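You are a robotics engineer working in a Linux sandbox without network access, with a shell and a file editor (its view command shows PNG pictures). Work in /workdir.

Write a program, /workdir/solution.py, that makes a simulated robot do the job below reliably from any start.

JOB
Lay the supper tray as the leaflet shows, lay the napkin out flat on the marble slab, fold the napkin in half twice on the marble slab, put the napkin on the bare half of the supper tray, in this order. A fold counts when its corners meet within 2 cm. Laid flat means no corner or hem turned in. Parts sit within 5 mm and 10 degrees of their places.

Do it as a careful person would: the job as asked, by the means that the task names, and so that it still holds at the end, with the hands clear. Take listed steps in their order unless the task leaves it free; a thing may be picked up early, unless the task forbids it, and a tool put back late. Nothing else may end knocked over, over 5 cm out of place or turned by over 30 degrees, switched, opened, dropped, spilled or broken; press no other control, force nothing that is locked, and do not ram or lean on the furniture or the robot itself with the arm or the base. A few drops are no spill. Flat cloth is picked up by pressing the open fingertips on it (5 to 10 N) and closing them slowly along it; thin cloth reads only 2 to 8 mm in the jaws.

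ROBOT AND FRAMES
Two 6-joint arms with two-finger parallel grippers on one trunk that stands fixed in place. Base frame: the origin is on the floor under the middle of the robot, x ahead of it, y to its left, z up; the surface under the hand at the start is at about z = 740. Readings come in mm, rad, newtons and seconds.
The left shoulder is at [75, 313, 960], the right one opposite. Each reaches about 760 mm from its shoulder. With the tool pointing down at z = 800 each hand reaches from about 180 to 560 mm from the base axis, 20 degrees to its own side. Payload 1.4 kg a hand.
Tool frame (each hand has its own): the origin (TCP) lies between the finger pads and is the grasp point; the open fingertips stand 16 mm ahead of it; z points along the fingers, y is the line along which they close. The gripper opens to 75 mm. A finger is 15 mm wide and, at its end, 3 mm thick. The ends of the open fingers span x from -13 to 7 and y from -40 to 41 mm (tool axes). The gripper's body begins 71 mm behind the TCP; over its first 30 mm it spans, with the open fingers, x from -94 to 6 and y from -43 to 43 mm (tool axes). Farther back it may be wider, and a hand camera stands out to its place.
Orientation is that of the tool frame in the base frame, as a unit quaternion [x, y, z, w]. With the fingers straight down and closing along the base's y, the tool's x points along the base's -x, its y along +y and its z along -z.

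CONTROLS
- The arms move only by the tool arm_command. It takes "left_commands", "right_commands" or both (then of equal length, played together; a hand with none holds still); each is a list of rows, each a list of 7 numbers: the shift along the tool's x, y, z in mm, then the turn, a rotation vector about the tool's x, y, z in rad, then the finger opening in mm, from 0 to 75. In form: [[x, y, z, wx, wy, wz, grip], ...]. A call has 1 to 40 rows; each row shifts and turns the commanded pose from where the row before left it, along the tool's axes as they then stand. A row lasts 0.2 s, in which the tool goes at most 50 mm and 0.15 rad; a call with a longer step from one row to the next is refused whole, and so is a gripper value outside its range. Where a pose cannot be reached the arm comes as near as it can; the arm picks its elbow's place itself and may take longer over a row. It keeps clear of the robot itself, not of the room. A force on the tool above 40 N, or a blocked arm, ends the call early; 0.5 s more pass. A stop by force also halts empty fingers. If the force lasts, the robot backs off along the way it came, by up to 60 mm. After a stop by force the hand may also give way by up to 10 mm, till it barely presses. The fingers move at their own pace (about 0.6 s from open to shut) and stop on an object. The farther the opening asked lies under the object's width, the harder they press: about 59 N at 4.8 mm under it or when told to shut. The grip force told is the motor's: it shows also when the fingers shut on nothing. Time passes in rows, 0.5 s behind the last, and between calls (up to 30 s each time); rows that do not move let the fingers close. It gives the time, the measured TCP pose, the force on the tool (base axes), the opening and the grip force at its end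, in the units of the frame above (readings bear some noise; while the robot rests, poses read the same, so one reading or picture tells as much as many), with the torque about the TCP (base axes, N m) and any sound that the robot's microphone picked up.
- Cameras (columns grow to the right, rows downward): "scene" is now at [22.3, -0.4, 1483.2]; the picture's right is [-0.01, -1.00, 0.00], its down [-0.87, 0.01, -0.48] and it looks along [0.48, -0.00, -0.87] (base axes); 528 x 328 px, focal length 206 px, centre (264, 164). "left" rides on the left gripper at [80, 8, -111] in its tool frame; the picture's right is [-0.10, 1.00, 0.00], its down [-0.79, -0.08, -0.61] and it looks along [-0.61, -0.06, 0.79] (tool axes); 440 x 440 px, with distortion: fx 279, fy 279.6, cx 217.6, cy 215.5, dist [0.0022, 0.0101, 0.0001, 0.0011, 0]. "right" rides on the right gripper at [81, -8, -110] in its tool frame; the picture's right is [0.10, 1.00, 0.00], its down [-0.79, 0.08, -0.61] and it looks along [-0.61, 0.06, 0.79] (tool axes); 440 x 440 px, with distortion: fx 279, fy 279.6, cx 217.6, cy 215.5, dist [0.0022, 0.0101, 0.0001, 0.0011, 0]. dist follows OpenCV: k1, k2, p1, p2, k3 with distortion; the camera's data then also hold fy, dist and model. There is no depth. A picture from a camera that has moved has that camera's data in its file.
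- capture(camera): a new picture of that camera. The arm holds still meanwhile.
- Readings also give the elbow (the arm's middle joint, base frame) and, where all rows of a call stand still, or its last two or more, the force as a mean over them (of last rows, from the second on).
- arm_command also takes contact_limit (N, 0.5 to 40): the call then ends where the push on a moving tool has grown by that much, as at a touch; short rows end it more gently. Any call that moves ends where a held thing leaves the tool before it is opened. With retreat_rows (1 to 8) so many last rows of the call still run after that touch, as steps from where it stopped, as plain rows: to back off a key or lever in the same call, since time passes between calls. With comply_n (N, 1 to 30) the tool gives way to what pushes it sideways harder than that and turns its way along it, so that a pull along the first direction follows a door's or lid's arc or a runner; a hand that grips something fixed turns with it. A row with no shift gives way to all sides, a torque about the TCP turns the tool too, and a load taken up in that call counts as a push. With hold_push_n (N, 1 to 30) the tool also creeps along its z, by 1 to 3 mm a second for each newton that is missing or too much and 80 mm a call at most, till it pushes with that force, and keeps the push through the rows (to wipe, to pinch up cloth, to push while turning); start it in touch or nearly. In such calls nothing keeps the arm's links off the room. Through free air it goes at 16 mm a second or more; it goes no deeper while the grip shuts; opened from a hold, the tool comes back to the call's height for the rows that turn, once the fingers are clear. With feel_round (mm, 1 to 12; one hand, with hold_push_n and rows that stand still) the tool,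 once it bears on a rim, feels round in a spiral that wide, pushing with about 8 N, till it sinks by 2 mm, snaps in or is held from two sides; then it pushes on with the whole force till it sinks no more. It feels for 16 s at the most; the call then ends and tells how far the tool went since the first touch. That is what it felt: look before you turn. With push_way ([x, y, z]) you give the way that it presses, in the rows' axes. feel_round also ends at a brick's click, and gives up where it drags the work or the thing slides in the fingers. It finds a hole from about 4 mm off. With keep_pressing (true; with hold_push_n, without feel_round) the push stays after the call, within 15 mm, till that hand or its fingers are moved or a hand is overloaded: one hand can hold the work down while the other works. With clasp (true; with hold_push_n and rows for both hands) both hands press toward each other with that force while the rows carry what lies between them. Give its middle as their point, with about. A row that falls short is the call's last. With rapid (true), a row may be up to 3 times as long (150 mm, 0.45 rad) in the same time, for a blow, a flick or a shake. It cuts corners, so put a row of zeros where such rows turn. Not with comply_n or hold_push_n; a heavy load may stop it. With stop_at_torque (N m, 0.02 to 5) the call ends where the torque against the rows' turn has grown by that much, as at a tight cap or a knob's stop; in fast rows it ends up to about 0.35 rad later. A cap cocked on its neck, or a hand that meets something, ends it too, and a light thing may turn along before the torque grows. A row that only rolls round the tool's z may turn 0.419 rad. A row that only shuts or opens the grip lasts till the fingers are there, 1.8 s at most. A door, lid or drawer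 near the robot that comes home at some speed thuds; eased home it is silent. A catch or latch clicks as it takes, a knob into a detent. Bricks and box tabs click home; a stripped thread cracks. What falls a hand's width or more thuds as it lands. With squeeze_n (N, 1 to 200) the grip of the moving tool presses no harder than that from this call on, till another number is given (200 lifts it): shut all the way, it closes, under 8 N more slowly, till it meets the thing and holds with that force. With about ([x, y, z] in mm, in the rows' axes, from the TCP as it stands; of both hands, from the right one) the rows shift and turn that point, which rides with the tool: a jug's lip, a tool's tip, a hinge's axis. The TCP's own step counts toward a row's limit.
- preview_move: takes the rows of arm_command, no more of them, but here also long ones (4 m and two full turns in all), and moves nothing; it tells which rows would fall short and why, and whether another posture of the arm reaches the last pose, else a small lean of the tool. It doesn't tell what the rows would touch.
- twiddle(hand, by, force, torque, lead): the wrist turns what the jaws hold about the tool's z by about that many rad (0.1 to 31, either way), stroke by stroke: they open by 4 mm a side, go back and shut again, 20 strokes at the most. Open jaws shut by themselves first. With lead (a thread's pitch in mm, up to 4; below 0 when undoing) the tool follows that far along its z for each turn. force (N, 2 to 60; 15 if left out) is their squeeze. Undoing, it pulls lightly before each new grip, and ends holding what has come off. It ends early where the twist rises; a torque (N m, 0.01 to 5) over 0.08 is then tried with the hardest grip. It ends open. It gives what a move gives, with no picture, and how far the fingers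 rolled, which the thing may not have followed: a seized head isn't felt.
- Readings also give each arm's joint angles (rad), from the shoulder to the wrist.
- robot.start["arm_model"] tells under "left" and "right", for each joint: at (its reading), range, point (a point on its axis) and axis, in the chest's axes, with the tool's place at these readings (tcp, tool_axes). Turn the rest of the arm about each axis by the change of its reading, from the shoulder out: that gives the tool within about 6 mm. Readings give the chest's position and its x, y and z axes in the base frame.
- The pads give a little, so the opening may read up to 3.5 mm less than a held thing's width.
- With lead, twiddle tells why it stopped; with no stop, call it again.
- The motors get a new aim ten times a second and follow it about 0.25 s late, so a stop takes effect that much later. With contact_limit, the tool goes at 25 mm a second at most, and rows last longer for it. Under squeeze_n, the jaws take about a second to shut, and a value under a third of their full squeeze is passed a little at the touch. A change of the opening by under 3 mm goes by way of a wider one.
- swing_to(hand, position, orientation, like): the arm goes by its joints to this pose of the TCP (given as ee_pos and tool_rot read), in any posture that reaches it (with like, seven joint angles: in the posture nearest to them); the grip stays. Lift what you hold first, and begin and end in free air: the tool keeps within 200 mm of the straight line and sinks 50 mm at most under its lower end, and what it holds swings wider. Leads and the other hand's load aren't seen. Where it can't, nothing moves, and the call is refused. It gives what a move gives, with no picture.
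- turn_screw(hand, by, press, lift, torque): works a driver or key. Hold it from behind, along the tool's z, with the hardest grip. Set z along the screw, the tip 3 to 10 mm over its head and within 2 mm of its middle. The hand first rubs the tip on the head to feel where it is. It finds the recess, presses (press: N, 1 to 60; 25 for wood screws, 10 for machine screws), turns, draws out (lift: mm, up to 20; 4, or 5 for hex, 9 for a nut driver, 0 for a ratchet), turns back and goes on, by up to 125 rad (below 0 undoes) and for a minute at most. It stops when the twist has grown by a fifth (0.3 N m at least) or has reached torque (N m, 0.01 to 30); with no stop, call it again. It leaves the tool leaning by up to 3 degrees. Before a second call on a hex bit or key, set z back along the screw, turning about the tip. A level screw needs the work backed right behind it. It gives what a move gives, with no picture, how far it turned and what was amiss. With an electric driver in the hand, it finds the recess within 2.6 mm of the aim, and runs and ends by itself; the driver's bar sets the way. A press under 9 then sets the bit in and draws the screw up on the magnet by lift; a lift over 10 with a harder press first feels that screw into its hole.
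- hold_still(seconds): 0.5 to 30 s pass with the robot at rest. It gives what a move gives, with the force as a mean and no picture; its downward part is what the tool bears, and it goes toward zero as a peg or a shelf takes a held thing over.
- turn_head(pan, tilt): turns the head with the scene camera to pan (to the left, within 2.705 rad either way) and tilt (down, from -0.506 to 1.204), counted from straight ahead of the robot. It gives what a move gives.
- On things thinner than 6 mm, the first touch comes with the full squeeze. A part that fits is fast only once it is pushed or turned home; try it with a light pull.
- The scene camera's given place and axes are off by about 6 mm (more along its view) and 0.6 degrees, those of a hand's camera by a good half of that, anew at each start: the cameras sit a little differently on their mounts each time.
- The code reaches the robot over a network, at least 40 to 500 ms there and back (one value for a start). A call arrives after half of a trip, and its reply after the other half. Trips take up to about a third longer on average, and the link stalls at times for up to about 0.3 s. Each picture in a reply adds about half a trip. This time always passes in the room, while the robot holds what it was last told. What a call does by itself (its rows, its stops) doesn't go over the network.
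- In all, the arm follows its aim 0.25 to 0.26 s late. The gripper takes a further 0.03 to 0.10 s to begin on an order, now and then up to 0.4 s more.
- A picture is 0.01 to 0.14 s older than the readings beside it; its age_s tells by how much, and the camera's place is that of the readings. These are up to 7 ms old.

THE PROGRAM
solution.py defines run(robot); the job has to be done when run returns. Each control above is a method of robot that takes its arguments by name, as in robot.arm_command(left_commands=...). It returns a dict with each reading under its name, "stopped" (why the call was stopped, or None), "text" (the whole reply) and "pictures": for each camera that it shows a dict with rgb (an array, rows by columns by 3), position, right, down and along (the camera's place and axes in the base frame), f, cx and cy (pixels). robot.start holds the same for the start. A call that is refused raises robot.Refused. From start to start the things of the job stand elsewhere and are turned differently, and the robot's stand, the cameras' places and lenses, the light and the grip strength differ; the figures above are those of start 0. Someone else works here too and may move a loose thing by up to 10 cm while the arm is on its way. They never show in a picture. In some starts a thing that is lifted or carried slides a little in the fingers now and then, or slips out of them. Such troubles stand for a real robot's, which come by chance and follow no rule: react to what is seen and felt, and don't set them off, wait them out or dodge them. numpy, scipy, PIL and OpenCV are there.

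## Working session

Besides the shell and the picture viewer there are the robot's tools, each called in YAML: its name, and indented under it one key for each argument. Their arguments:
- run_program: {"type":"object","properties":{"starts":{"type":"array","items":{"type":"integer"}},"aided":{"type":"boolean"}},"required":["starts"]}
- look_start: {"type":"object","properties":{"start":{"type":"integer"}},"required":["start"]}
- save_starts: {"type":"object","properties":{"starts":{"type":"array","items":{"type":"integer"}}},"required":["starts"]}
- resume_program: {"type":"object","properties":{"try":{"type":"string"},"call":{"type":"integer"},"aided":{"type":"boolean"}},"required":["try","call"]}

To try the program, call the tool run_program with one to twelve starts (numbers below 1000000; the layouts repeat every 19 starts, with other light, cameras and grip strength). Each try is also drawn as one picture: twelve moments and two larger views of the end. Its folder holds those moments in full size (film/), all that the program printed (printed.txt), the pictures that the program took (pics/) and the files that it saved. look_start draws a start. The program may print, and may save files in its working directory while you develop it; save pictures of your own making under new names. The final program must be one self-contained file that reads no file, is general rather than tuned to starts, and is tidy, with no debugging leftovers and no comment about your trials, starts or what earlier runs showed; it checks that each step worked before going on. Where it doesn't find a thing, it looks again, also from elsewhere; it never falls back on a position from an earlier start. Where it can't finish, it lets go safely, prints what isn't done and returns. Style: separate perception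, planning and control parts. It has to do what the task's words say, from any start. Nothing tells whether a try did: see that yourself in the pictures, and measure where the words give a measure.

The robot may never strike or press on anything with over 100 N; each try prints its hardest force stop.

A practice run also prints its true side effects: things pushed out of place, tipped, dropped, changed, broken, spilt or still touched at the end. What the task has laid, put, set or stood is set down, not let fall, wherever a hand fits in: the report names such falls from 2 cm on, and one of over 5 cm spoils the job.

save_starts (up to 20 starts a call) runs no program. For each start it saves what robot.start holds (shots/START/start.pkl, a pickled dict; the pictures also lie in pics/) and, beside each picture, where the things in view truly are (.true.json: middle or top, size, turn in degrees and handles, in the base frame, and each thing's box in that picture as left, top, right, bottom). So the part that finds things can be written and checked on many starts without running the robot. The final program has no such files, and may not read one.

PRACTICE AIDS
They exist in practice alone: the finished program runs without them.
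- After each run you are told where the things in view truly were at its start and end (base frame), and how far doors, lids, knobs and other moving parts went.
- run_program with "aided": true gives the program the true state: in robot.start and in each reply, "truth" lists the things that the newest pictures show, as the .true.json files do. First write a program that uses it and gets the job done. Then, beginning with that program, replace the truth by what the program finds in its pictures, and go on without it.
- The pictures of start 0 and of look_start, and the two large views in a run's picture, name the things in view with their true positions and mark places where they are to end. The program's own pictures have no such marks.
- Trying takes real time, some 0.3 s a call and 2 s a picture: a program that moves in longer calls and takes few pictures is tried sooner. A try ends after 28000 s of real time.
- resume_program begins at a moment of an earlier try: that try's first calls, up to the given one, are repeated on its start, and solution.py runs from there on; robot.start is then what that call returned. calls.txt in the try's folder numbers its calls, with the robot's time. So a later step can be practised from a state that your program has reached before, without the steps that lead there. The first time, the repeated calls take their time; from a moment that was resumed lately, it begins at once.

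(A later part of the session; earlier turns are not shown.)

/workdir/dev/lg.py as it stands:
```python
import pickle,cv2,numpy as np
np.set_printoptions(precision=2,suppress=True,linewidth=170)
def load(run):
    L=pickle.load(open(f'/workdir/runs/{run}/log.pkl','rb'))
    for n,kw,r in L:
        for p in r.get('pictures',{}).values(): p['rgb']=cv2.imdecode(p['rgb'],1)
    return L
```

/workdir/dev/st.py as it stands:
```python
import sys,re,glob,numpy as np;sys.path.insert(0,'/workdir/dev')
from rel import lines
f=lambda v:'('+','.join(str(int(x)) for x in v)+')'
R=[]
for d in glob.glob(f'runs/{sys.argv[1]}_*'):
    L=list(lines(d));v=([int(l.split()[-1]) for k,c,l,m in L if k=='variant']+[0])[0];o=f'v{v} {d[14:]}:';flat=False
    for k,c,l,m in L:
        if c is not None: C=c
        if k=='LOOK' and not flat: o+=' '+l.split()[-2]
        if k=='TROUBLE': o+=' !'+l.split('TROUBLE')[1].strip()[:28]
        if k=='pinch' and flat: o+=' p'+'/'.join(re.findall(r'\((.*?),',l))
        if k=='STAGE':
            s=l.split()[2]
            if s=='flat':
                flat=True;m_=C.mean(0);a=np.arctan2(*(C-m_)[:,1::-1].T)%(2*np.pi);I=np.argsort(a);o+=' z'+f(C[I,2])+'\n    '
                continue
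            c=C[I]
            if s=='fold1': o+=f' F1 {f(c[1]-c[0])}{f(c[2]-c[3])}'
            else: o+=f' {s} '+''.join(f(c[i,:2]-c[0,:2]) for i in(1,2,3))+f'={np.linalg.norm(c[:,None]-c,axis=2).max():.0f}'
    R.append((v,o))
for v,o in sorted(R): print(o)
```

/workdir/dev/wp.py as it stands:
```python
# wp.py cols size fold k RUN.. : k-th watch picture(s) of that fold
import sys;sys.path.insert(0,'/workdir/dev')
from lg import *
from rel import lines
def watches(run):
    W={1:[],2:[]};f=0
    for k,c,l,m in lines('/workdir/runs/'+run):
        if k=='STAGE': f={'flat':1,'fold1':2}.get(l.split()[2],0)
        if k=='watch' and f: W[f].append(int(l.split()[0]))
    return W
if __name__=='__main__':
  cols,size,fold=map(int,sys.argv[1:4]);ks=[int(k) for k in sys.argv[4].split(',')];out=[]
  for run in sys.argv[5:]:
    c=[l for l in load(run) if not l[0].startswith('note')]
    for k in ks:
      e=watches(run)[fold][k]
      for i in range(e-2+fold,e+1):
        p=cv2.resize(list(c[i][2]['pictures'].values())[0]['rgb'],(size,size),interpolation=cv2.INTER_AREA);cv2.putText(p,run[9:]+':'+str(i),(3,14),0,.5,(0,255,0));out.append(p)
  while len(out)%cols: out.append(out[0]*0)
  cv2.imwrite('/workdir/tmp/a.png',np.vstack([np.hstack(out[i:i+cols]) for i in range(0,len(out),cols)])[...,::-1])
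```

```bash
cd /workdir; cat dev/p1_views.py; sed -n 1,40p dev/p0_geometry.py; grep -n "^def \|^class \|    def " dev/p0_geometry.py dev/p2_things.py dev/p4_planning.py | cut -d: -f3- | tr '\n' ';' | sed 's/    def //g'
```

```text
# ======================================================================================
# Perception: pictures and calibration
# ======================================================================================

class Grid:
    """A level raster; rows run along x, columns along y."""

    def __init__(self, low, high, step=1.0):
        self.low, self.step = np.asarray(low, float)[:2], step
        self.shape = tuple(np.ceil((np.asarray(high)[:2] - self.low) / step).astype(int))

    def points(self, z=TABLE_Z):
        x, y = np.indices(self.shape) * self.step + self.low[:, None, None]
        return np.stack([x, y, np.full(self.shape, z)], -1)

    def place(self, pixels):
        return np.asarray(pixels, float)[..., ::-1] * self.step + self.low

    def pixel(self, places):
        return ((np.asarray(places)[..., :2] - self.low) / self.step)[..., ::-1]


def sample(image, pixels, outside=0):
    """The image's values at pixels of any shape."""
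    flat = np.asarray(pixels, np.float32).reshape(-1, 2)
    padded = np.resize(flat, (len(flat) // 512 + 1, 512, 2))
    values = cv2.remap(image, padded, None, cv2.INTER_LINEAR, borderValue=(outside,) * 4)
    return values.reshape(-1, *image.shape[2:])[:len(flat)].reshape(np.shape(pixels)[:-1] + image.shape[2:])


def disc(radius):
    return cv2.getStructuringElement(cv2.MORPH_ELLIPSE, (2 * int(radius) + 1,) * 2)


def blur(image, sigma):
    return cv2.GaussianBlur(np.asarray(image, np.float32), (0, 0), sigma)


class View:
    """A hand camera's picture and where it was taken from."""

    # warmth = log(R / B) and redness = log(R B / G^2) beside those of the marble, and the spread of each
    COLOURS = {"white": (0.04, -0.02, 0.13, 0.05), "pale": (0.44, -0.11, 0.09, 0.045), "wood": (0.77, -0.16, 0.1, 0.05),
               "tray": (0.8, 0.18, 0.14, 0.055), "brown": (1.3, 0, 0.19, 0.12), "red": (1.25, 0.9, 0.3, 0.2),
               "gold": (1.55, -0.95, 0.35, 0.22), "blue": (-0.75, 0.05, 0.3, 0.15)}

    def __init__(self, picture, model, q, opening):
        self.rgb = np.ascontiguousarray(picture["rgb"])
        self.matrix = np.array([[picture["f"], 0, picture["cx"]],
                                [0, picture.get("fy", picture["f"]), picture["cy"]], [0, 0, 1]])
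        self.dist = np.array(picture.get("dist", np.zeros(5)), float)
        self.model, self.q, self.opening = model, q, opening
        self.slack = np.zeros(6)
        self.locate()
        logs = np.log(blur(self.rgb, 0.7) + 6)
        self.warmth, self.redness = logs @ np.float32([1, 0, -1]), logs @ np.float32([1, -2, 1])

    def locate(self):
        self.tool = self.model.pose(self.q + self.slack)
        self.place, self.axes = self.model.camera(self.q + self.slack)

    def shift(self, offset):
        self.place, self.tool = self.place + offset, (self.tool[0] + offset, self.tool[1])

    def project(self, points):
        return self.pixels((np.asarray(points) - self.place) @ self.axes)

    def pixels(self, local):
        depth = np.maximum(local[..., 2], 1.0)
        x, y = local[..., 0] / depth, local[..., 1] / depth
        k1, k2, p1, p2 = self.dist[:4]
        r2 = x * x + y * y
        near = r2 < 4
        radial = 1 + near * (k1 * r2 + k2 * r2 * r2)
        u = x * radial + near * (2 * p1 * x * y + p2 * (r2 + 2 * x * x))
        v = y * radial + near * (p1 * (r2 + 2 * y * y) + 2 * p2 * x * y)
        return np.stack([u, v], -1) * self.matrix.diagonal()[:2] + self.matrix[:2, 2]

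    def local_rays(self, pixels):
        flat = cv2.undistortPoints(np.array(pixels, float).reshape(-1, 1, 2), self.matrix, self.dist)
        return np.c_[flat.reshape(-1, 2), np.ones(len(flat))].reshape(np.shape(pixels)[:-1] + (3,))

    def on_level(self, pixels, z=TABLE_Z):
        rays = self.local_rays(pixels) @ self.axes.T
        return self.place + rays * ((z - self.place[2]) / np.minimum(rays[..., 2:], -1e-3))

    @cached_property
    def shows(self):
        """For each colour, how likely each pixel is of it."""
        warmth, redness = self.warmth - self.model.white[0], self.redness - self.model.white[1]
        odds = np.float32([(1 + ((warmth - w) / dw) ** 2 / 4 + ((redness - r) / dr) ** 2 / 4) ** -3
                           for w, r, dw, dr in self.COLOURS.values()])
        shares = dict(zip(self.COLOURS, odds / odds.sum(0)))
        lit = np.clip(blur(self.rgb[..., 1], 0.7) / 30 - 1, 0, 1)
        shares["blue"] += 0.5 * (1 - lit) * shares["white"]
        shares["white"] *= lit
        shares["glossy"] = shares["white"] + 0.6 * shares["pale"] + 0.3 * shares["wood"]     # it mirrors the wood
        shares["brown"] += shares["tray"] * np.clip(1 - 3 * cv2.blur(shares["tray"], (91, 91)), 0, 0.8)    # unless it is the tray
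        return shares

    @cached_property
    def clear(self):
        return self.free(4)

    def free(self, margin=2):
        """1 where the picture shows something else than the own gripper."""
        mask = np.zeros(self.rgb.shape[:2], np.uint8)
        for hull in hand_hulls(self.opening):
            pixels = self.project(hull @ self.tool[1].T + self.tool[0])
            cv2.fillConvexPoly(mask, cv2.convexHull(np.int32(np.round(pixels))), 1)
        return 1 - cv2.dilate(mask, disc(margin))


def mosaic(views, points, layer):
    """A layer's values at the points, each from the view that sees it best, and which points are seen at all."""
    values, best = 0.0, np.zeros(points.shape[:-1])
    for view in views:
        pixels, rays = view.project(points), view.place - points
        merit = (sample(np.float32(view.free(8)), pixels) > 0.99) * rays[..., 2] ** 2 / norm(rays) ** 3
        more = sample(layer(view), pixels)
        values = np.where((merit > best).reshape(best.shape + (1,) * (more.ndim - best.ndim)), more, values)
        best = np.maximum(best, merit)
    return values, best > 0


def find_white(views):
    """Warmth and redness that the marble has for this camera."""
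    tints = np.concatenate([np.dstack([v.warmth, v.redness])[(v.clear > 0) & (v.rgb[..., 1] > 100)] for v in views])
    white = np.array([0.17, -0.03])
    for width in (0.2, 0.12, 0.08):
        white = np.median(tints[(np.abs(tints - white) < width).all(1)], 0)
    return np.float32(white)


def find_fingertips(views):
    """Pixels of the two open fingertips: the fingers stay dark while the background changes."""
    zoom = 4
    bright = np.max([blur(v.rgb[..., 0], 0.6) for v in views], 0)
    view, tips = views[0], []
    for side in (-1, 1):
        tip = (FINGERTIP + [0, view.opening / 2, 0]) * [1, side, 1]
        left, top = np.int32(view.project(view.tool[0] + view.tool[1] @ tip)) - 30
        patch = cv2.resize(bright[top:top + 80, left:left + 60], None, fx=zoom, fy=zoom, interpolation=cv2.INTER_CUBIC)
        labels, _ = ndimage.label(patch < (np.percentile(patch, 4) + np.percentile(patch, 65)) / 2)
        rows, columns = np.nonzero(labels == np.bincount(labels[-1], minlength=2)[1:].argmax() + 1)
        if len(rows) > 1000 and rows.min() > 0:
            pixel = np.array([columns[rows < rows.min() + 10].mean() + 0.5, rows.min()]) / zoom - 0.5
            tips.append((tip, view.local_rays(pixel + [left, top])))
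    return tips


class Calibration:
    """Finds both arms' errors from the table's texture in overlapping pictures, and from the fingertips."""

    SLACK = np.radians([0.12, 0.05, 0.05, 0.1, 0.12, 0.12])
    COUNT = len(ArmModel.SPREAD)

    def __init__(self, models):
        self.models, self.views, self.tips = list(models), [], {}
        self.features, self.pairs, self.rays = [], [], []
        self.decks = []     # boxes whose tops lie above the table
        self.sift = cv2.SIFT_create(1200, contrastThreshold=0.01)

    def add(self, view):
        middle = view.on_level([220, 130])
        grid = Grid(np.maximum(middle[:2] - 380, [150, -2000]), np.minimum(middle[:2] + 380, [800, 2000]))
        if min(grid.shape) < 100:
            return
        points = grid.points()
        pixels = view.project(points)
        smooth = blur(view.rgb, 1.5)
        red = (smooth[..., 0] > 1.9 * smooth[..., 1]) & (smooth[..., 2] > 0.55 * smooth[..., 1])
        usable = view.free(16) & (cv2.dilate(np.uint8(red | (smooth.max(2) < 50)), disc(7)) == 0)
        mask = (sample(usable, pixels) > 0) & (np.linalg.norm(points - view.place, axis=2) < 2 * (view.place[2] - TABLE_Z))
        grey = sample(cv2.cvtColor(view.rgb, cv2.COLOR_RGB2GRAY), pixels)
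        keys, codes = self.sift.detectAndCompute(grey, cv2.erode(np.uint8(mask), disc(5)))
        if len(keys) < 20:
            return
        places = grid.place([k.pt for k in keys])
        rays = view.local_rays(view.project(np.c_[places, np.full(len(places), TABLE_Z)]))
        for index, (other_places, other_rays, other_codes) in enumerate(self.features):
            found = np.array([(a.queryIdx, a.trainIdx) for a, b in cv2.BFMatcher().knnMatch(codes, other_codes, k=2)
                              if a.distance < 0.78 * b.distance
                              and np.abs(places[a.queryIdx] - other_places[a.trainIdx]).max() < 110])
            if len(found) >= 12:
                _, good = cv2.findHomography(places[found[:, 0]], other_places[found[:, 1]], cv2.RANSAC, 1.6)
                found = found[good.ravel() > 0]
            if len(found) >= 12:
                for a, b in found[::len(found) // 50 + 1]:
                    self.pairs.append((len(self.views), index))
                    self.rays.append((rays[a], other_rays[b]))
        self.views.append(view)
        self.features.append((places, rays, codes))

    def solve(self, scales=(30, 15, 8, 4, 2, 1.2, 0.8, 0.6, 0.6, 0.6)):
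        """Refines the errors; gives the median mismatch in pixels."""
        pairs, rays = np.array(self.pairs), np.array(self.rays)
        levels = self._levels(pairs, rays)
        pairs, rays, levels = [part[np.isfinite(levels)] for part in (pairs, rays, levels)]
        spread = np.concatenate([ArmModel.SPREAD] * 2 + [self.SLACK] * len(self.views))
        for scale in scales:
            state = np.concatenate([m.errors for m in self.models] + [v.slack for v in self.views])
            miss, jac = self._match_terms(pairs, rays, levels)
            weight = np.repeat(1 / (1 + (miss ** 2).sum(1) / scale ** 2), 2) / 0.6
            rows, misses = [jac * weight[:, None], np.diag(1 / spread)], [miss.ravel() * weight, state / spread]
            for index, model in enumerate(self.models):
                own, own_jac = numeric_jacobian(lambda errors: self._own_terms(model, errors), model.errors,
                                                1e-3 * ArmModel.SPREAD)
                rows.append(np.pad(own_jac, ((0, 0), (self.COUNT * index, len(state) - self.COUNT * (index + 1)))))
                misses.append(own)
            rows = np.vstack(rows)
            state = state - np.linalg.solve(rows.T @ rows, rows.T @ np.concatenate(misses))
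            for model, errors in zip(self.models, state[:2 * self.COUNT].reshape(2, -1)):
                model.errors = errors
            for view, slack in zip(self.views, state[2 * self.COUNT:].reshape(-1, 6)):
                view.slack = slack
                view.locate()
        return float(np.median(np.linalg.norm(miss, axis=1)))

    def _reach(self, pairs, rays, levels):
        """The cameras' places for each match, and the ways from there to its level."""
        origins = np.array([v.place for v in self.views])[pairs]
        ways = np.einsum("nkij,nkj->nki", np.array([v.axes for v in self.views])[pairs], rays)
        return origins, ways * (levels[:, None, None] - origins[..., 2:]) / ways[..., 2:]

    def _levels(self, pairs, rays):
        """The height of each matched point; NaN near the edge of a deck."""
        levels = np.full(len(pairs), TABLE_Z)
        points = sum(self._reach(pairs, rays, levels)).mean(1)
        for deck in self.decks:
            beyond = (np.abs((points - deck.middle) @ deck.axes) - deck.half)[:, :2].max(1)
            levels[beyond < 24] = np.nan
            levels[beyond < -10] = deck.middle[2] + deck.half[2]
        return levels

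    def _match_terms(self, pairs, rays, levels):
        """How far apart the two rays of each match meet the table, and the derivatives of that."""
        count = len(self.views)
        by_errors, by_slack = np.zeros((count, 6, 2, self.COUNT)), np.zeros((count, 6, count, 6))
        for index, view in enumerate(self.views):
            camera = view.model.camera_jacobian(view.q)
            by_errors[index, :, self.models.index(view.model)], by_slack[index, :, index] = camera, camera[:, :6]
        chain = np.c_[by_errors.reshape(6 * count, -1), by_slack.reshape(6 * count, -1)]
        origins, reach = self._reach(pairs, rays, levels)
        flatten = np.eye(3)[:2] - (reach[..., :2] / reach[..., 2:])[..., None] * UP
        local = np.concatenate([flatten, np.cross(reach[:, :, None], flatten)], -1)
        pixel = ((reach ** 2).sum(2) / -reach[..., 2]).mean(1) / self.views[0].matrix[0, 0]
        jac = np.zeros((len(pairs), 2, count, 6))
        jac[np.arange(len(pairs)), :, pairs[:, 0]] = local[:, 0]
        jac[np.arange(len(pairs)), :, pairs[:, 1]] = -local[:, 1]
        hits = (origins + reach)[..., :2]
        jac = (jac / pixel[:, None, None, None]).reshape(-1, 6 * count) @ chain
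        return (hits[:, 0] - hits[:, 1]) / pixel[:, None], jac

    def _own_terms(self, model, errors):
        """The fingertips show where they should, and the hand is near its reading at the start."""
        kept, model.errors = model.errors, errors
        terms = [(model.pose(model.kin.at)[0] - model.kin.tcp) / 5.0]
        place, axes = model.mount()
        for tip, ray in self.tips.get(model.side, []):
            local = (tip - place) @ axes
            terms.append((local[:2] / local[2] - ray[:2]) / 0.002)
        model.errors = kept
        return np.concatenate(terms)


def numeric_jacobian(function, x, steps):
    value = function(x)
    return value, np.array([(function(x + d) - value) / s for d, s in zip(np.diag(steps), steps)]).T
"""Lays the supper tray, then flattens the napkin, folds it twice and puts it on the tray.

Parts: geometry, perception, planning, control and the job. Lengths are in mm, angles in rad."""

from contextlib import suppress
from functools import cached_property, reduce

import cv2
import numpy as np
from scipy import ndimage
from scipy.sparse.csgraph import dijkstra
from scipy.spatial.transform import Rotation

# ======================================================================================
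# Geometry
# ======================================================================================

TABLE_Z = 740.0
JOINTS = [0, 1, 3, 4, 5, 6]          # the third of the seven readings is no joint
UP = np.array([0.0, 0.0, 1.0])


class Trouble(Exception):
    """A step could not be done as planned."""


def norm(v):
    return np.sqrt(np.einsum("...i,...i", v, v))


def unit(v):
    return np.asarray(v, float) / np.maximum(norm(v), 1e-9)[..., None]


def turn(vector):
    """Rotation matrices of rotation vectors."""
    vector = np.asarray(vector, float)
    return Rotation.from_rotvec(vector.reshape(-1, 3)).as_matrix().reshape(vector.shape + (3,))


class Trouble(Exception):;def norm(v):;def unit(v):;def turn(vector):;def turn_vector(matrix):;def about(axis, angle):;def apply(matrix, vector):;def compose(outer, inner):;def inverse(pose):;def wrap(angle, period=2 * np.pi):;def heading(v):;def way(angle):;def at_height(point, z):;def combinations(*ranges):;def resample(rows, marks, count):;def tool_axes(yaw, tilt=0.0):;def camera_axes(picture):;class Kinematics:;__init__(self, start, side):;chain(self, q):;pose(self, q):;bearing(self, point):;solve(self, place, axes):;class ArmModel:;__init__(self, start, side):;overhang(q):;offsets(self, q):;chain(self, q):;pose(self, q):;solve(self, place, axes, spare=0.03):;mount(self):;camera(self, q):;camera_jacobian(self, q):;balls(self, q, opening, true=True):;def hand_balls(opening, camera_y):;def hand_hulls(opening):;def signed_distance(beyond):;class Box:;__init__(self, middle, half, axes=np.eye(3)):;distance(self, points):;class Cylinder:;__init__(self, foot, axis, length, radius):;distance(self, points):;class Balls:;__init__(self, middles, radii):;distance(self, points):;def across_sight(points, tangents, outward, eye):;class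 Block:;__init__(self, colour, half, middle=(0, 0, 0), rounding=0.0, step=12.0):;edges(self, eye):;class Oval:;__init__(self, colour, middle, semiaxes, side=1):;edges(self, eye):;class Lathe:;__init__(self, *profile):;edges(self, eye):;    revolve(flat, angles):;def edge_evidence(shape, pose, view, offsets, screens):;def fit_shape(shape, guess, views, spread, frame=np.eye(3), screens=(), widths=(9, 4, 2, 1.2)):;def lying(yaw):;def between_fingers(held):;class Item:;__init__(self, name, shape, marks, radius, ends, grips, seat, weight):;solid(self, pose=None):;vote(self, views, places, ways):;search(self, views, low, high, screens=()):;fit_at_rest(self, guess, views, screens=(), freedom=1.0):;fit_in_hand(self, held, view, screens):;settled(self, pose, views, levels, screens):;resting(self, pose, level):;def make_items():;def find_plate(views, colour, half, low, high, z, yaws, lean=0.0):;class Tray:;__init__(self, box, items):;refit(self, views, screens):;point(self, own):;seat(self, item):;box(self, own=(0, 0, 11), half=(170, 115, 11)):;solids(self):;class Table:;__init__(self, views):;    find(name, *search, **more):;solids(self):;def clearance(middles, radii, solids):;def gap_between(first, first_radii, second, second_radii):;def arm_clearance(model, q, opening, solids, load=None):;def arm_solid(model, q, opening):;def pose_line(start, end, step):;def straight_path(model, q, poses, step):;def joint_path(model, stops, step):;def free_path(model, start, end, room, step, margin=12.0):;free(q):;def plan_view(example, now, points, unseen, distance, room):;
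```

```bash
cd /workdir; python3 dev/st.py 035; cat dev/rel.py | head -30; cat dev/g.sh; cat tmp/mo.py
```

```text
v0 105: 0.32 0.41 0.93 0.95 0.96 0.96 z(3,13,1,8)
     p1.7/1.9 F1 (-5,3,1)(-11,5,12) F1 (-4,3,1)(8,6,10) p2.3 fold2 (-5,-2)(44,-102)(24,-123)=126 ironed (-4,1)(53,-40)(50,-58)=85 p2.9 tray (-4,-1)(43,-37)(46,-64)=81
v1 97: 0.32 0.4 0.94 0.93 0.87 0.94 0.94 0.84 0.87 0.95
v2 98: 0.32 0.42 0.94 0.97 0.97 0.97 z(1,14,1,13)
     p1.8/2.2 F1 (-82,-4,9)(-23,9,-8) F1 (-85,-3,5)(-5,11,-6) p1.8 fold2 (-87,-4)(-29,-48)(-1,-142)=163 ironed (-86,-2)(-25,-47)(0,-140)=163 p2.2 tray (-79,-34)(-8,-56)(62,-117)=164
v3 78: 0.32 0.39 0.96 0.95 0.96 0.95 z(2,14,1,17)
     p1.8/1.8 F1 (-20,11,-1)(2,6,-3) F1 (-21,12,-1)(2,5,-4) p1.5 fold2 (-21,10)(-10,-20)(19,-179)=193 ironed (-22,10)(-12,-22)(21,-181)=196 p2.4 tray (-22,-7)(-7,-38)(84,-138)=169
v4 109: 0.32 0.4 0.93 0.94 0.95 0.96 z(1,15,1,16)
     p1.8/2.2 F1 (-12,4,0)(-3,5,6) F1 (-12,4,0)(6,6,1) p2.2 fold2 (-12,3)(-5,2)(-4,-6)=12 ironed (-12,5)(-4,2)(-3,-3)=13 p2.6 tray (-15,2)(-7,2)(-3,-11)=18
v5 90: 0.32 0.45 0.92 0.95 0.94 0.96 z(6,15,1,8)
     p1.6/1.8 F1 (-18,-13,28)(-24,9,3) F1 (6,1,0)(31,9,3) p2.3 fold2 (5,2)(21,-20)(-14,-20)=36 ironed (6,2)(21,-19)(-14,-17)=35 p3.0 tray (2,2)(8,-20)(-25,-23)=37
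v6 83: 0.32 0.43 0.91 0.96 0.96 z(4,13,3,24)
     p2.2/1.9 F1 (0,-1,10)(26,2,-1) F1 (9,4,-1)(25,1,-1) p1.7 fold2 (10,4)(8,0)(32,-180)=185 ironed (10,2)(8,-2)(33,-184)=187 p3.2 tray (8,-3)(5,-7)(91,-149)=175
v7 102: 0.32 0.41 0.92 0.95 0.96 0.97 z(2,13,2,13)
     p1.8/1.8 F1 (-7,1,1)(-3,-3,-1) F1 (-12,-1,1)(-4,-4,-1) p1.3 fold2 (-10,-2)(-23,-17)(37,-214)=217 ironed (-11,-2)(-25,-18)(40,-214)=218 p2.6 tray (-13,-5)(-21,-24)(106,-168)=202
v8 84: 0.32 0.41 !the fingers closed on nothin 0.46 0.93 0.94 0.94 z(5,16,5,18)
     p2.2/1.6 F1 (27,-1,-9)(2,-9,3) F1 (38,3,7)(1,-8,0) p1.8 fold2 (38,2)(9,-1)(49,-191)=197 !stroke the napkin can't be r !stroke the napkin can't be r ironed (38,2)(9,-1)(49,-191)=197 p2.3 tray (17,-13)(-13,-14)(-3,-144)=144
v9 103: 0.32 0.41 0.85 0.94 0.95 z(11,12,6,12)
     p1.8/1.9 F1 (-5,5,2)(-6,1,10) F1 (-5,4,0)(4,0,7) p1.8 fold2 (-6,4)(-7,-12)(-19,-10)=22 ironed (-5,5)(-7,-10)(-15,-7)=17 p2.1 tray (-3,3)(-6,-15)(-9,-10)=18
v10 79: 0.32 0.41 0.93 0.82 0.85 0.94 0.94 0.96 z(10,15,6,14)
     p1.7/1.7 F1 (-1,3,1)(4,-5,7) F1 (-2,1,1)(2,-2,2) p2.3 fold2 (-2,0)(13,-19)(6,-27)=28 ironed (-3,0)(13,-21)(7,-28)=30 p2.1 tray (-5,0)(13,-24)(6,-39)=41
v11 86: 0.32 0.4 0.87 0.94 0.95 z(7,13,12,20)
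     p1.8/1.8 F1 (-2,6,0)(7,0,3) F1 (-4,6,0)(13,4,-1) p1.8 fold2 (-4,6)(-8,-4)(9,-205)=211 ironed (-4,5)(-7,-7)(21,-209)=215 p2.1 tray (-7,3)(-11,-12)(40,-157)=167
import sys,re,glob,numpy as np
np.set_printoptions(linewidth=200)
def lines(d):
    for l in open(d+'/out.txt'):
        m=[np.array(x.split(),float) for x in re.findall(r'\[([-\d\. ]+)\]',l)]
        c=[x for x in m if len(x)==12]
        yield l.split()[1] if len(l.split())>1 else '',(c[-1].reshape(4,3) if c else None),l,m
if __name__=='__main__':
  for d in sorted(glob.glob(f'runs/{sys.argv[1]}_*')):
    L=list(lines(d));print(d,[l for k,c,l,m in L if k=='variant'][0].strip())
    L=[x for x in L if x[1] is not None]
    for k,c,l,m in L[-int(sys.argv[2]):]:
        if k in('smoothed','motion'): continue
        print('  ',k.ljust(7),c[0].astype(int),*[(c[i]-c[0]).astype(int) for i in(1,2,3)],re.findall(r'\(.*?\)',l) if k=='pinch' else '',m[0].astype(int) if k in('pinch','landed','swept') else '')
# g.sh RUNGLOB pattern [n]
for d in /workdir/runs/$1; do echo "== ${d##*/}"; grep -E "$2" $d/out.txt | tr -s ' ' | sed 's/\[ /[/g;s/ \]/]/g' | head -${3:-99} | cut -c1-130; done
from lat import *
from wp import watches
from rel import lines
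for r in runs('035'):
    O=overviews(r);W=watches(r)
    if not W[1]: continue
    V=views(r);txt=r
    for f in(1,2):
        o=[o for o in O if o['call']<W[f][0]][-1];N=napkin(o);F=N.frame();ahead=unit(F[1]+F[2]-F[0]-F[3]) if f==1 else unit(F[3]+F[2]-F[0]-F[1])
        for d,k in(((1,2),(0,1)) if f==1 else((0,2),)):
            mo=np.eye(3),-62*ahead*(f==1);j=norm((o['C']-F[k])[:,:2]).argmin();txt+=' |'
            for e in W[f][:3]:
                v=V[e-d];mo=N.motion(v,ahead,*mo);true=np.array(v.truth['napkin']['own_corners'])[j]-o['C'][j]
                txt+=str((mo[0]@F[k]+mo[1]-F[k]-true)[:2].round().astype(int))
    print(txt,N.still_lies(V[W[2][0]],1))
```

```bash
cd /workdir; for d in runs/035_*; do echo "${d:14} $(grep watch $d/out.txt | head -4 | tr -s ' ' | sed 's/\[ /[/g;s/ \]/]/g' | awk -F'[][]' '{printf "[%s] ", $2}') $(grep watch $d/out.txt | head -1 | tr -s ' ' | awk -F'[][]' '{print $4, "|", $6}')"; done; cat dev/wp.py
```

```text
102 [191. 198.] [54. 55.] [26. 26.] [22. 25.]  464 432 2 267 423 153 290 127 150 478 147 13 | 268 411 140 286 152 139
103 [170. 203.] [33. 65.] [6. 38.] [2. 34.]  478 265 11 283 286 159 273 -8 142 451 -15 12 | 275 270 142 271 6 140
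105 [183. 195.] [53. 64.] [25. 36.] [20. 34.]  454 374 2 260 359 160 286 75 140 468 90 7 | 260 351 138 282 96 139
109 [186. 205.] [51. 67.] [23. 40.] [21. 38.]  471 409 1 269 421 152 267 132 144 454 125 16 | 266 409 137 264 155 143
78 [191. 208.] [54. 75.] [27. 47.] [22. 45.]  472 433 2 268 432 155 275 138 151 468 153 17 | 264 421 140 271 165 138
79 [188. 189.] [46. 55.] [20. 35.] [10. 34.]  468 421 9 278 423 157 255 139 149 448 148 14 | 278 417 137 253 162 139
83 [176. 183.] [40. 55.] [29. 32.] [25. 12.]  454 428 4 272 403 155 285 123 159 460 153 24 | 273 397 139 282 141 141
84 [184. 176.] [41. 49.] [27. 38.] [20. 31.]  449 315 4 278 274 160 300 -9 150 486 45 18 | 278 262 138 295 8 137
86 [166. 193.] [36. 65.] [7. 36.] [6. 32.]  463 351 6 268 349 158 284 60 150 460 81 22 | 270 337 140 281 77 139
90 [164. 202.] [33. 63.] [18. 42.] [14. 38.]  466 400 6 267 409 155 264 143 131 446 114 8 | 264 401 140 271 155 139
97  
98 [155. 174.] [44. 51.] [35. 26.] [47. 14.]  428 448 1 270 422 154 289 148 146 460 169 13 | 271 407 139 287 155 145
# wp.py cols size fold k RUN.. : k-th watch picture(s) of that fold
import sys;sys.path.insert(0,'/workdir/dev')
from lg import *
from rel import lines
def watches(run):
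    W={1:[],2:[]};f=0
    for k,c,l,m in lines('/workdir/runs/'+run):
        if k=='STAGE': f={'flat':1,'fold1':2}.get(l.split()[2],0)
        if k=='watch' and f: W[f].append(int(l.split()[0]))
    return W
if __name__=='__main__':
  cols,size,fold=map(int,sys.argv[1:4]);ks=[int(k) for k in sys.argv[4].split(',')];out=[]
  for run in sys.argv[5:]:
    c=[l for l in load(run) if not l[0].startswith('note')]
    for k in ks:
      e=watches(run)[fold][k]
      for i in range(e-2+fold,e+1):
        p=cv2.resize(list(c[i][2]['pictures'].values())[0]['rgb'],(size,size),interpolation=cv2.INTER_AREA);cv2.putText(p,run[9:]+':'+str(i),(3,14),0,.5,(0,255,0));out.append(p)
  while len(out)%cols: out.append(out[0]*0)
  cv2.imwrite('/workdir/tmp/a.png',np.vstack([np.hstack(out[i:i+cols]) for i in range(0,len(out),cols)])[...,::-1])
```

```bash
cd /workdir; sed -n 215,325p dev/p2_things.py; cat dev/ed.py; cat dev/cache.py; cat dev/lg.py; cat dev/vw.py
```

```text
        """Its pose at rest on one of the levels, unless the pictures plainly show it leaning or raised."""
        pose, quality = self.fit_at_rest(pose, views, screens)
        square = [self.fit_at_rest(self.resting(pose, level), views, screens, 0.1) for level in levels]
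        return max([(pose, 0.85 * quality), *square], key=lambda result: result[1])[0]

    def resting(self, pose, level):
        """The nearest pose in which it rests squarely on that level."""
        if pose[1][2, 2] > 0.7:
            return at_height(pose[0], level - self.ends[0]), np.eye(3)
        return at_height(pose[0], level + (self.radius if self.stands else 5)), lying(heading(pose[1][:, 2]))


TRAY_FLOOR, RING_HEIGHT = 8.0, 8.0


def make_items():
    """The things in the leaflet's order."""
    cup = Lathe((0, 0, "blue"), (21.5, 0, "blue"), (22.8, 2, "blue"), (23.8, 11, "blue"), (27, 19, "blue"), (27.8, 51.5, "blue"),
                (26.6, 54.6, "blue"), (24.7, 54.6, "blue"), (24.7, 49, "white"), (0, 49))
    bottle = Lathe((0, 0, "glossy"), (17.5, 0, "glossy"), (18.7, 3, "glossy"), (18.7, 48, "glossy"), (10.2, 64, "glossy"),
                   (11.2, 71.5, "gold"), (10.8, 80, "gold"), (0, 80))
    shaker = Lathe((0, 0, "brown"), (15, 0, "brown"), (15, 44, "glossy"), (15.3, 54, "glossy"), (8, 58, "glossy"), (0, 58))
    spoon = [Block("red", [5, 6, 46], rounding=2.5, step=3), Oval("glossy", [0, 0, 82], [[0, 14.5, 0], [0, 0, 21]])]
    return [Item("cup", [cup], [(5, 27, "blue"), (-15, 24, "blue")], 27.5, (-27.5, 27.5), [12, 3], [122.3, 65.2, 35.5], 2),
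            Item("bottle", [bottle], [(36, 11, "gold"), (0, 19, "white"), (-25, 19, "white")], 19, (-40, 40), [0, -9],
                 [127.2, -8.4, 48], 1),
            Item("shaker", [shaker], [(-7, 15, "brown"), (-22, 15, "brown"), (22, 15, "white")], 15.3, (-29, 29), [7, -1],
                 [127.1, -73.1, 37], 0.5),
            Item("spoon", spoon, [(h, 6, "red") for h in (0, -40, -20, 20, 40)] + [(82, 14, "white")], 6, (-46, 103), [4, -6],
                 [64.3, -20, 23], 0.2)]


def find_plate(views, colour, half, low, high, z, yaws, lean=0.0):
    """The box of a flat, oblong thing whose middle lies within these bounds, and how well it fits."""
    places, turns = Grid(low, high, 14.0).points(z).reshape(-1, 3), about(UP, np.radians(yaws)) @ about([0, 1, 0], lean)
    rim = way(np.arange(24) * np.pi / 12)
    rim = rim / np.abs(rim).max(1, keepdims=True) * (np.add(half, [[-14], [14]]))[:, None]
    points = np.float32(places[:, None, None, None] + rim @ np.swapaxes(turns, 1, 2)[:, None])
    found, seen = 0.0, 0.5
    for view in views:
        pixels = view.project(points)
        found, seen = found + sample((view.shows[colour] - 0.4) * view.clear, pixels), seen + sample(view.clear, pixels)
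    merit = (found / seen).sum(-1) @ [1, -1]
    results = []
    for _ in range(4):
        place, turned = np.unravel_index(merit.argmax(), merit.shape)
        merit[norm(places - places[place]) < 40] = -np.inf
        results.append(fit_shape([Block(colour, half)], (places[place], turns[turned]), views, [15, 15, 0.01, 1e-4, 1e-4, 0.1]))
    (middle, axes), quality = max(results, key=lambda result: result[1])
    return Box(middle, half, axes), quality


class Tray:
    """The tray's pose is that of the middle of its underside."""

    def __init__(self, box, items):
        self.pose = at_height(box.middle, TABLE_Z), box.axes
        self.shape = [Oval("pale", at_height(item.seat, TRAY_FLOOR + RING_HEIGHT), (radius + 2 * side) * np.eye(3)[:2], side)
                      for item, radius in zip(items, (28.5, 23.5, 19.5)) for side in (-1, 1)]
        self.shape += [Block("pale", [2.2, 4, 3], items[-1].seat + [x, y, -2.7], step=2) for x in (-10, 10) for y in (-32, 32)]

    def refit(self, views, screens):
        """Renews the pose by the rings and rests; tells whether they are there."""
        pose, quality = fit_shape(self.shape, (at_height(self.pose[0], TABLE_Z), self.pose[1]), views,
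                                  [8, 8, 1, 1e-4, 1e-4, 0.02], screens=screens, widths=(12, 6, 2.5, 1.2))
        self.pose = pose if quality > 0.2 else self.pose
        self.quality = quality  #D
        return quality > 0.2

    def point(self, own):
        return self.pose[0] + self.pose[1] @ own

    def seat(self, item):
        return compose(self.pose, (item.seat, np.eye(3) if item.stands else lying(np.pi / 2)))

    def box(self, own=(0, 0, 11), half=(170, 115, 11)):
        return Box(self.point(own), half, self.pose[1])

    def solids(self):
        rims = [self.box([166 * side, 0, 11], [4, 115, 11]) for side in (-1, 1)]
        rims += [self.box([0, 111 * side, 11], [170, 4, 11]) for side in (-1, 1)]
        rests = [self.box([64, y, 12], [12, 4, 12]) for y in (12, -52)]
        return rims + rests + [self.box([0, 0, 0], [170, 115, 5]), self.box([37, 0, 8], [3, 110, 8]),
                               self.box([125, 0, 8], [28, 95, 6])]


class Table:
    """Where the tray, the slab, the serving board, the leaflet and the wall are."""

    def __init__(self, views):
        def find(name, *search, **more):
            box, quality = find_plate(views, *search, **more)
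            if quality < 0.15:
                raise Trouble(f"the {name} is not in view")
            return box

        self.tray = find("tray", "tray", [170, 115, 11], [260, -330], [540, 130], TABLE_Z + 11, range(-10, 11, 5))
        beside = self.tray.middle
        self.slab = find("slab", "white", [200, 200, 0], beside + [-90, 290, 0], beside + [120, 450, 0], TABLE_Z, [-5, 0, 5])
        beside = self.slab.middle
        self.board = find("board", "pale", [135, 80, 5], beside + [-130, 180, 0], beside + [80, 440, 0], TABLE_Z + 5,
                          range(-30, 31, 5))
        self.leaflet = find("leaflet", "white", [148.5, 210, 1], beside + [240, -200, 0], beside + [420, 160, 0],
                            TABLE_Z + 133, range(-25, 26, 5), lean=-1.1)
        points = Grid(beside + [-50, 330, 0], beside + [280, 900, 0], 5).points()
        wood, seen = mosaic(views, points, lambda view: view.shows["wood"])
        self.wall = Box(points[0, np.cumsum(((wood - 0.4) * seen).sum(0)).argmax()] + [0, 185, 0], [2000, 200, 2000])
        self.unknown = Box(self.tray.middle - [0, 830, 0], [600, 500, 160])     # other things stand beyond the tray

    def solids(self):
        return [self.leaflet, self.wall, self.unknown, Box(self.board.middle - 3 * UP, self.board.half, self.board.axes)]
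def sub(f,a,b,n=1):
    f='/workdir/dev/'+f;s=open(f).read();assert a in s,(f,a);open(f,'w').write(s.replace(a,b,n))
def cut(f,a,b,new):
    f='/workdir/dev/'+f;s=open(f).read();i=s.index(a);j=s.index(b,i) if b else len(s);open(f,'w').write(s[:i]+new+s[j:])
# cached overview mosaics: (run, call, stage, Napkin-like data, true corners, open)
import sys;sys.path.insert(0,'/workdir/dev')
from vw import *
class FarTray:
    def distance(s,p): return np.full(p.shape[:-1],99.)
def overviews(run):
    f=f'/workdir/tmp/o_{run}.pkl'
    if not os.path.exists(f):
        out=[]
        for i,vs,m,C,o in looks(run):
            g=S.Grid(m-260,m+260);pts=g.points(m[2]+3);red,seen=S.mosaic(vs,pts,lambda v:v.redness);rgb=np.uint8(S.mosaic(vs,pts,lambda v:v.rgb)[0])
            out.append(dict(run=run,call=i,m=m,C=C,open=o,red=np.float16(red),seen=seen,rgb=cv2.imencode('.jpg',rgb)[1],tray=np.array(vs[-1].truth['supper tray']['centre']),eye=[v.place for v in vs]))
        pickle.dump(out,open(f,'wb'))
    O=pickle.load(open(f,'rb'));st={int(l.split()[0]):l.split()[2] for l in open(f'/workdir/runs/{run}/out.txt') if ' STAGE ' in l}
    for o in O: o['stage']=st.get(o['call'],'')
    return O
def napkin(o):
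    keep=S.mosaic;S.mosaic=lambda *a:(np.float32(o['red']),o['seen'])
    try: return S.Napkin([],o['m'],S.Box(o['tray'],[170,115,11]))
    finally: S.mosaic=keep
def runs(*ns): return [d.split('/')[-1] for n in ns for d in sorted(glob.glob(f'/workdir/runs/{n}_*'))]
if __name__=='__main__':
    for r in runs(*sys.argv[1:]): overviews(r)
import pickle,cv2,numpy as np
np.set_printoptions(precision=2,suppress=True,linewidth=170)
def load(run):
    L=pickle.load(open(f'/workdir/runs/{run}/log.pkl','rb'))
    for n,kw,r in L:
        for p in r.get('pictures',{}).values(): p['rgb']=cv2.imdecode(p['rgb'],1)
    return L
# offline: calibrated Views of a run
import sys,pickle,importlib,types;sys.path.insert(0,'/workdir/dev')
from lg import *
import glob,os
S=types.ModuleType('S')
exec(compile(''.join(open(f).read() for f in sorted(glob.glob('/workdir/dev/p[0-9]*.py'))),'S','exec'),S.__dict__)
S.P=lambda *a:print(*a,end=' ')
def views(run,base=None):
    L=load(run);B=load(base) if base else L
    M={s:S.ArmModel(B[0][2],s) for s in('left','right')};er=[kw for n,kw,r in B if n=='note:models'][-1]
    old=len(er['left']['errors'])<22
    for s in M: M[s].errors=M[s].errors if old else er[s]['errors']
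    V={};i=-1;T={}
    for n,kw,r in L:
        if n.startswith('note'): continue
        i+=1;T={**T,**{t['name']:t for t in r.get('truth') or []}}
        if n=='capture' and kw['camera']!='scene':
            s=kw['camera'];v=V[i]=S.View(r['pictures'][s],M[s],np.array(last[s+'_joint angles'])[S.JOINTS],last[s+'_opening']);v.truth=T
        elif 'left_joint angles' in r: last=r
    for s in M: M[s].white=S.find_white([V[k] for k in V if k<=37 and V[k].model.side==s])
    cf=f'/workdir/tmp/e_{run}.pkl'
    if old and os.path.exists(cf):
        for s,e in pickle.load(open(cf,'rb')).items(): M[s].errors=e
        for w in V.values(): w.locate()
    elif old:
        W=[V[k] for k in V if k<=37];cal=S.Calibration(M.values())
        for w in W: cal.add(w)
        for m in M.values(): cal.tips[m.side]=S.find_fingertips([w for w in W if w.model is m and w.opening>70])
        cal.solve();tb=S.Table(W);cal.decks=[tb.board,S.Box(tb.tray.middle-[0,0,7],[160,105,4],tb.tray.axes)];cal.solve((2,1.2,.8,.6,.6,.6))
        for w in V.values(): w.locate()
        pickle.dump({s:M[s].errors for s in M},open(cf,'wb'))
    return V
def top(im): return np.ascontiguousarray(im[::-1,::-1])
def save(ims,cols,name='a'):
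    ims=[np.dstack([i]*3) if i.ndim==2 else i for i in ims];h=max(i.shape[0] for i in ims);w=max(i.shape[1] for i in ims)
    ims=[np.pad(i,((0,h-i.shape[0]),(0,w-i.shape[1]),(0,0))) for i in ims]
    while len(ims)%cols: ims.append(ims[0]*0)
    cv2.imwrite(f'/workdir/tmp/{name}.png',np.uint8(np.vstack([np.hstack(ims[i:i+cols]) for i in range(0,len(ims),cols)]))[...,::-1])
def looks(run):
    """(call, views, middle, true corners) of each overview; cached"""
    L=load(run);V=views(run);i=-1;out=[]
    for n,kw,r in L:
        if not n.startswith('note'): i+=1
        if n=='note:napkin':
            vs=[V[k] for k in sorted(V) if k<=i][-kw['count']:];out.append((i,vs,kw['slab'],np.array(vs[-1].truth['napkin']['own_corners']),vs[-1].truth['napkin']['lies_open']))
    return out
```

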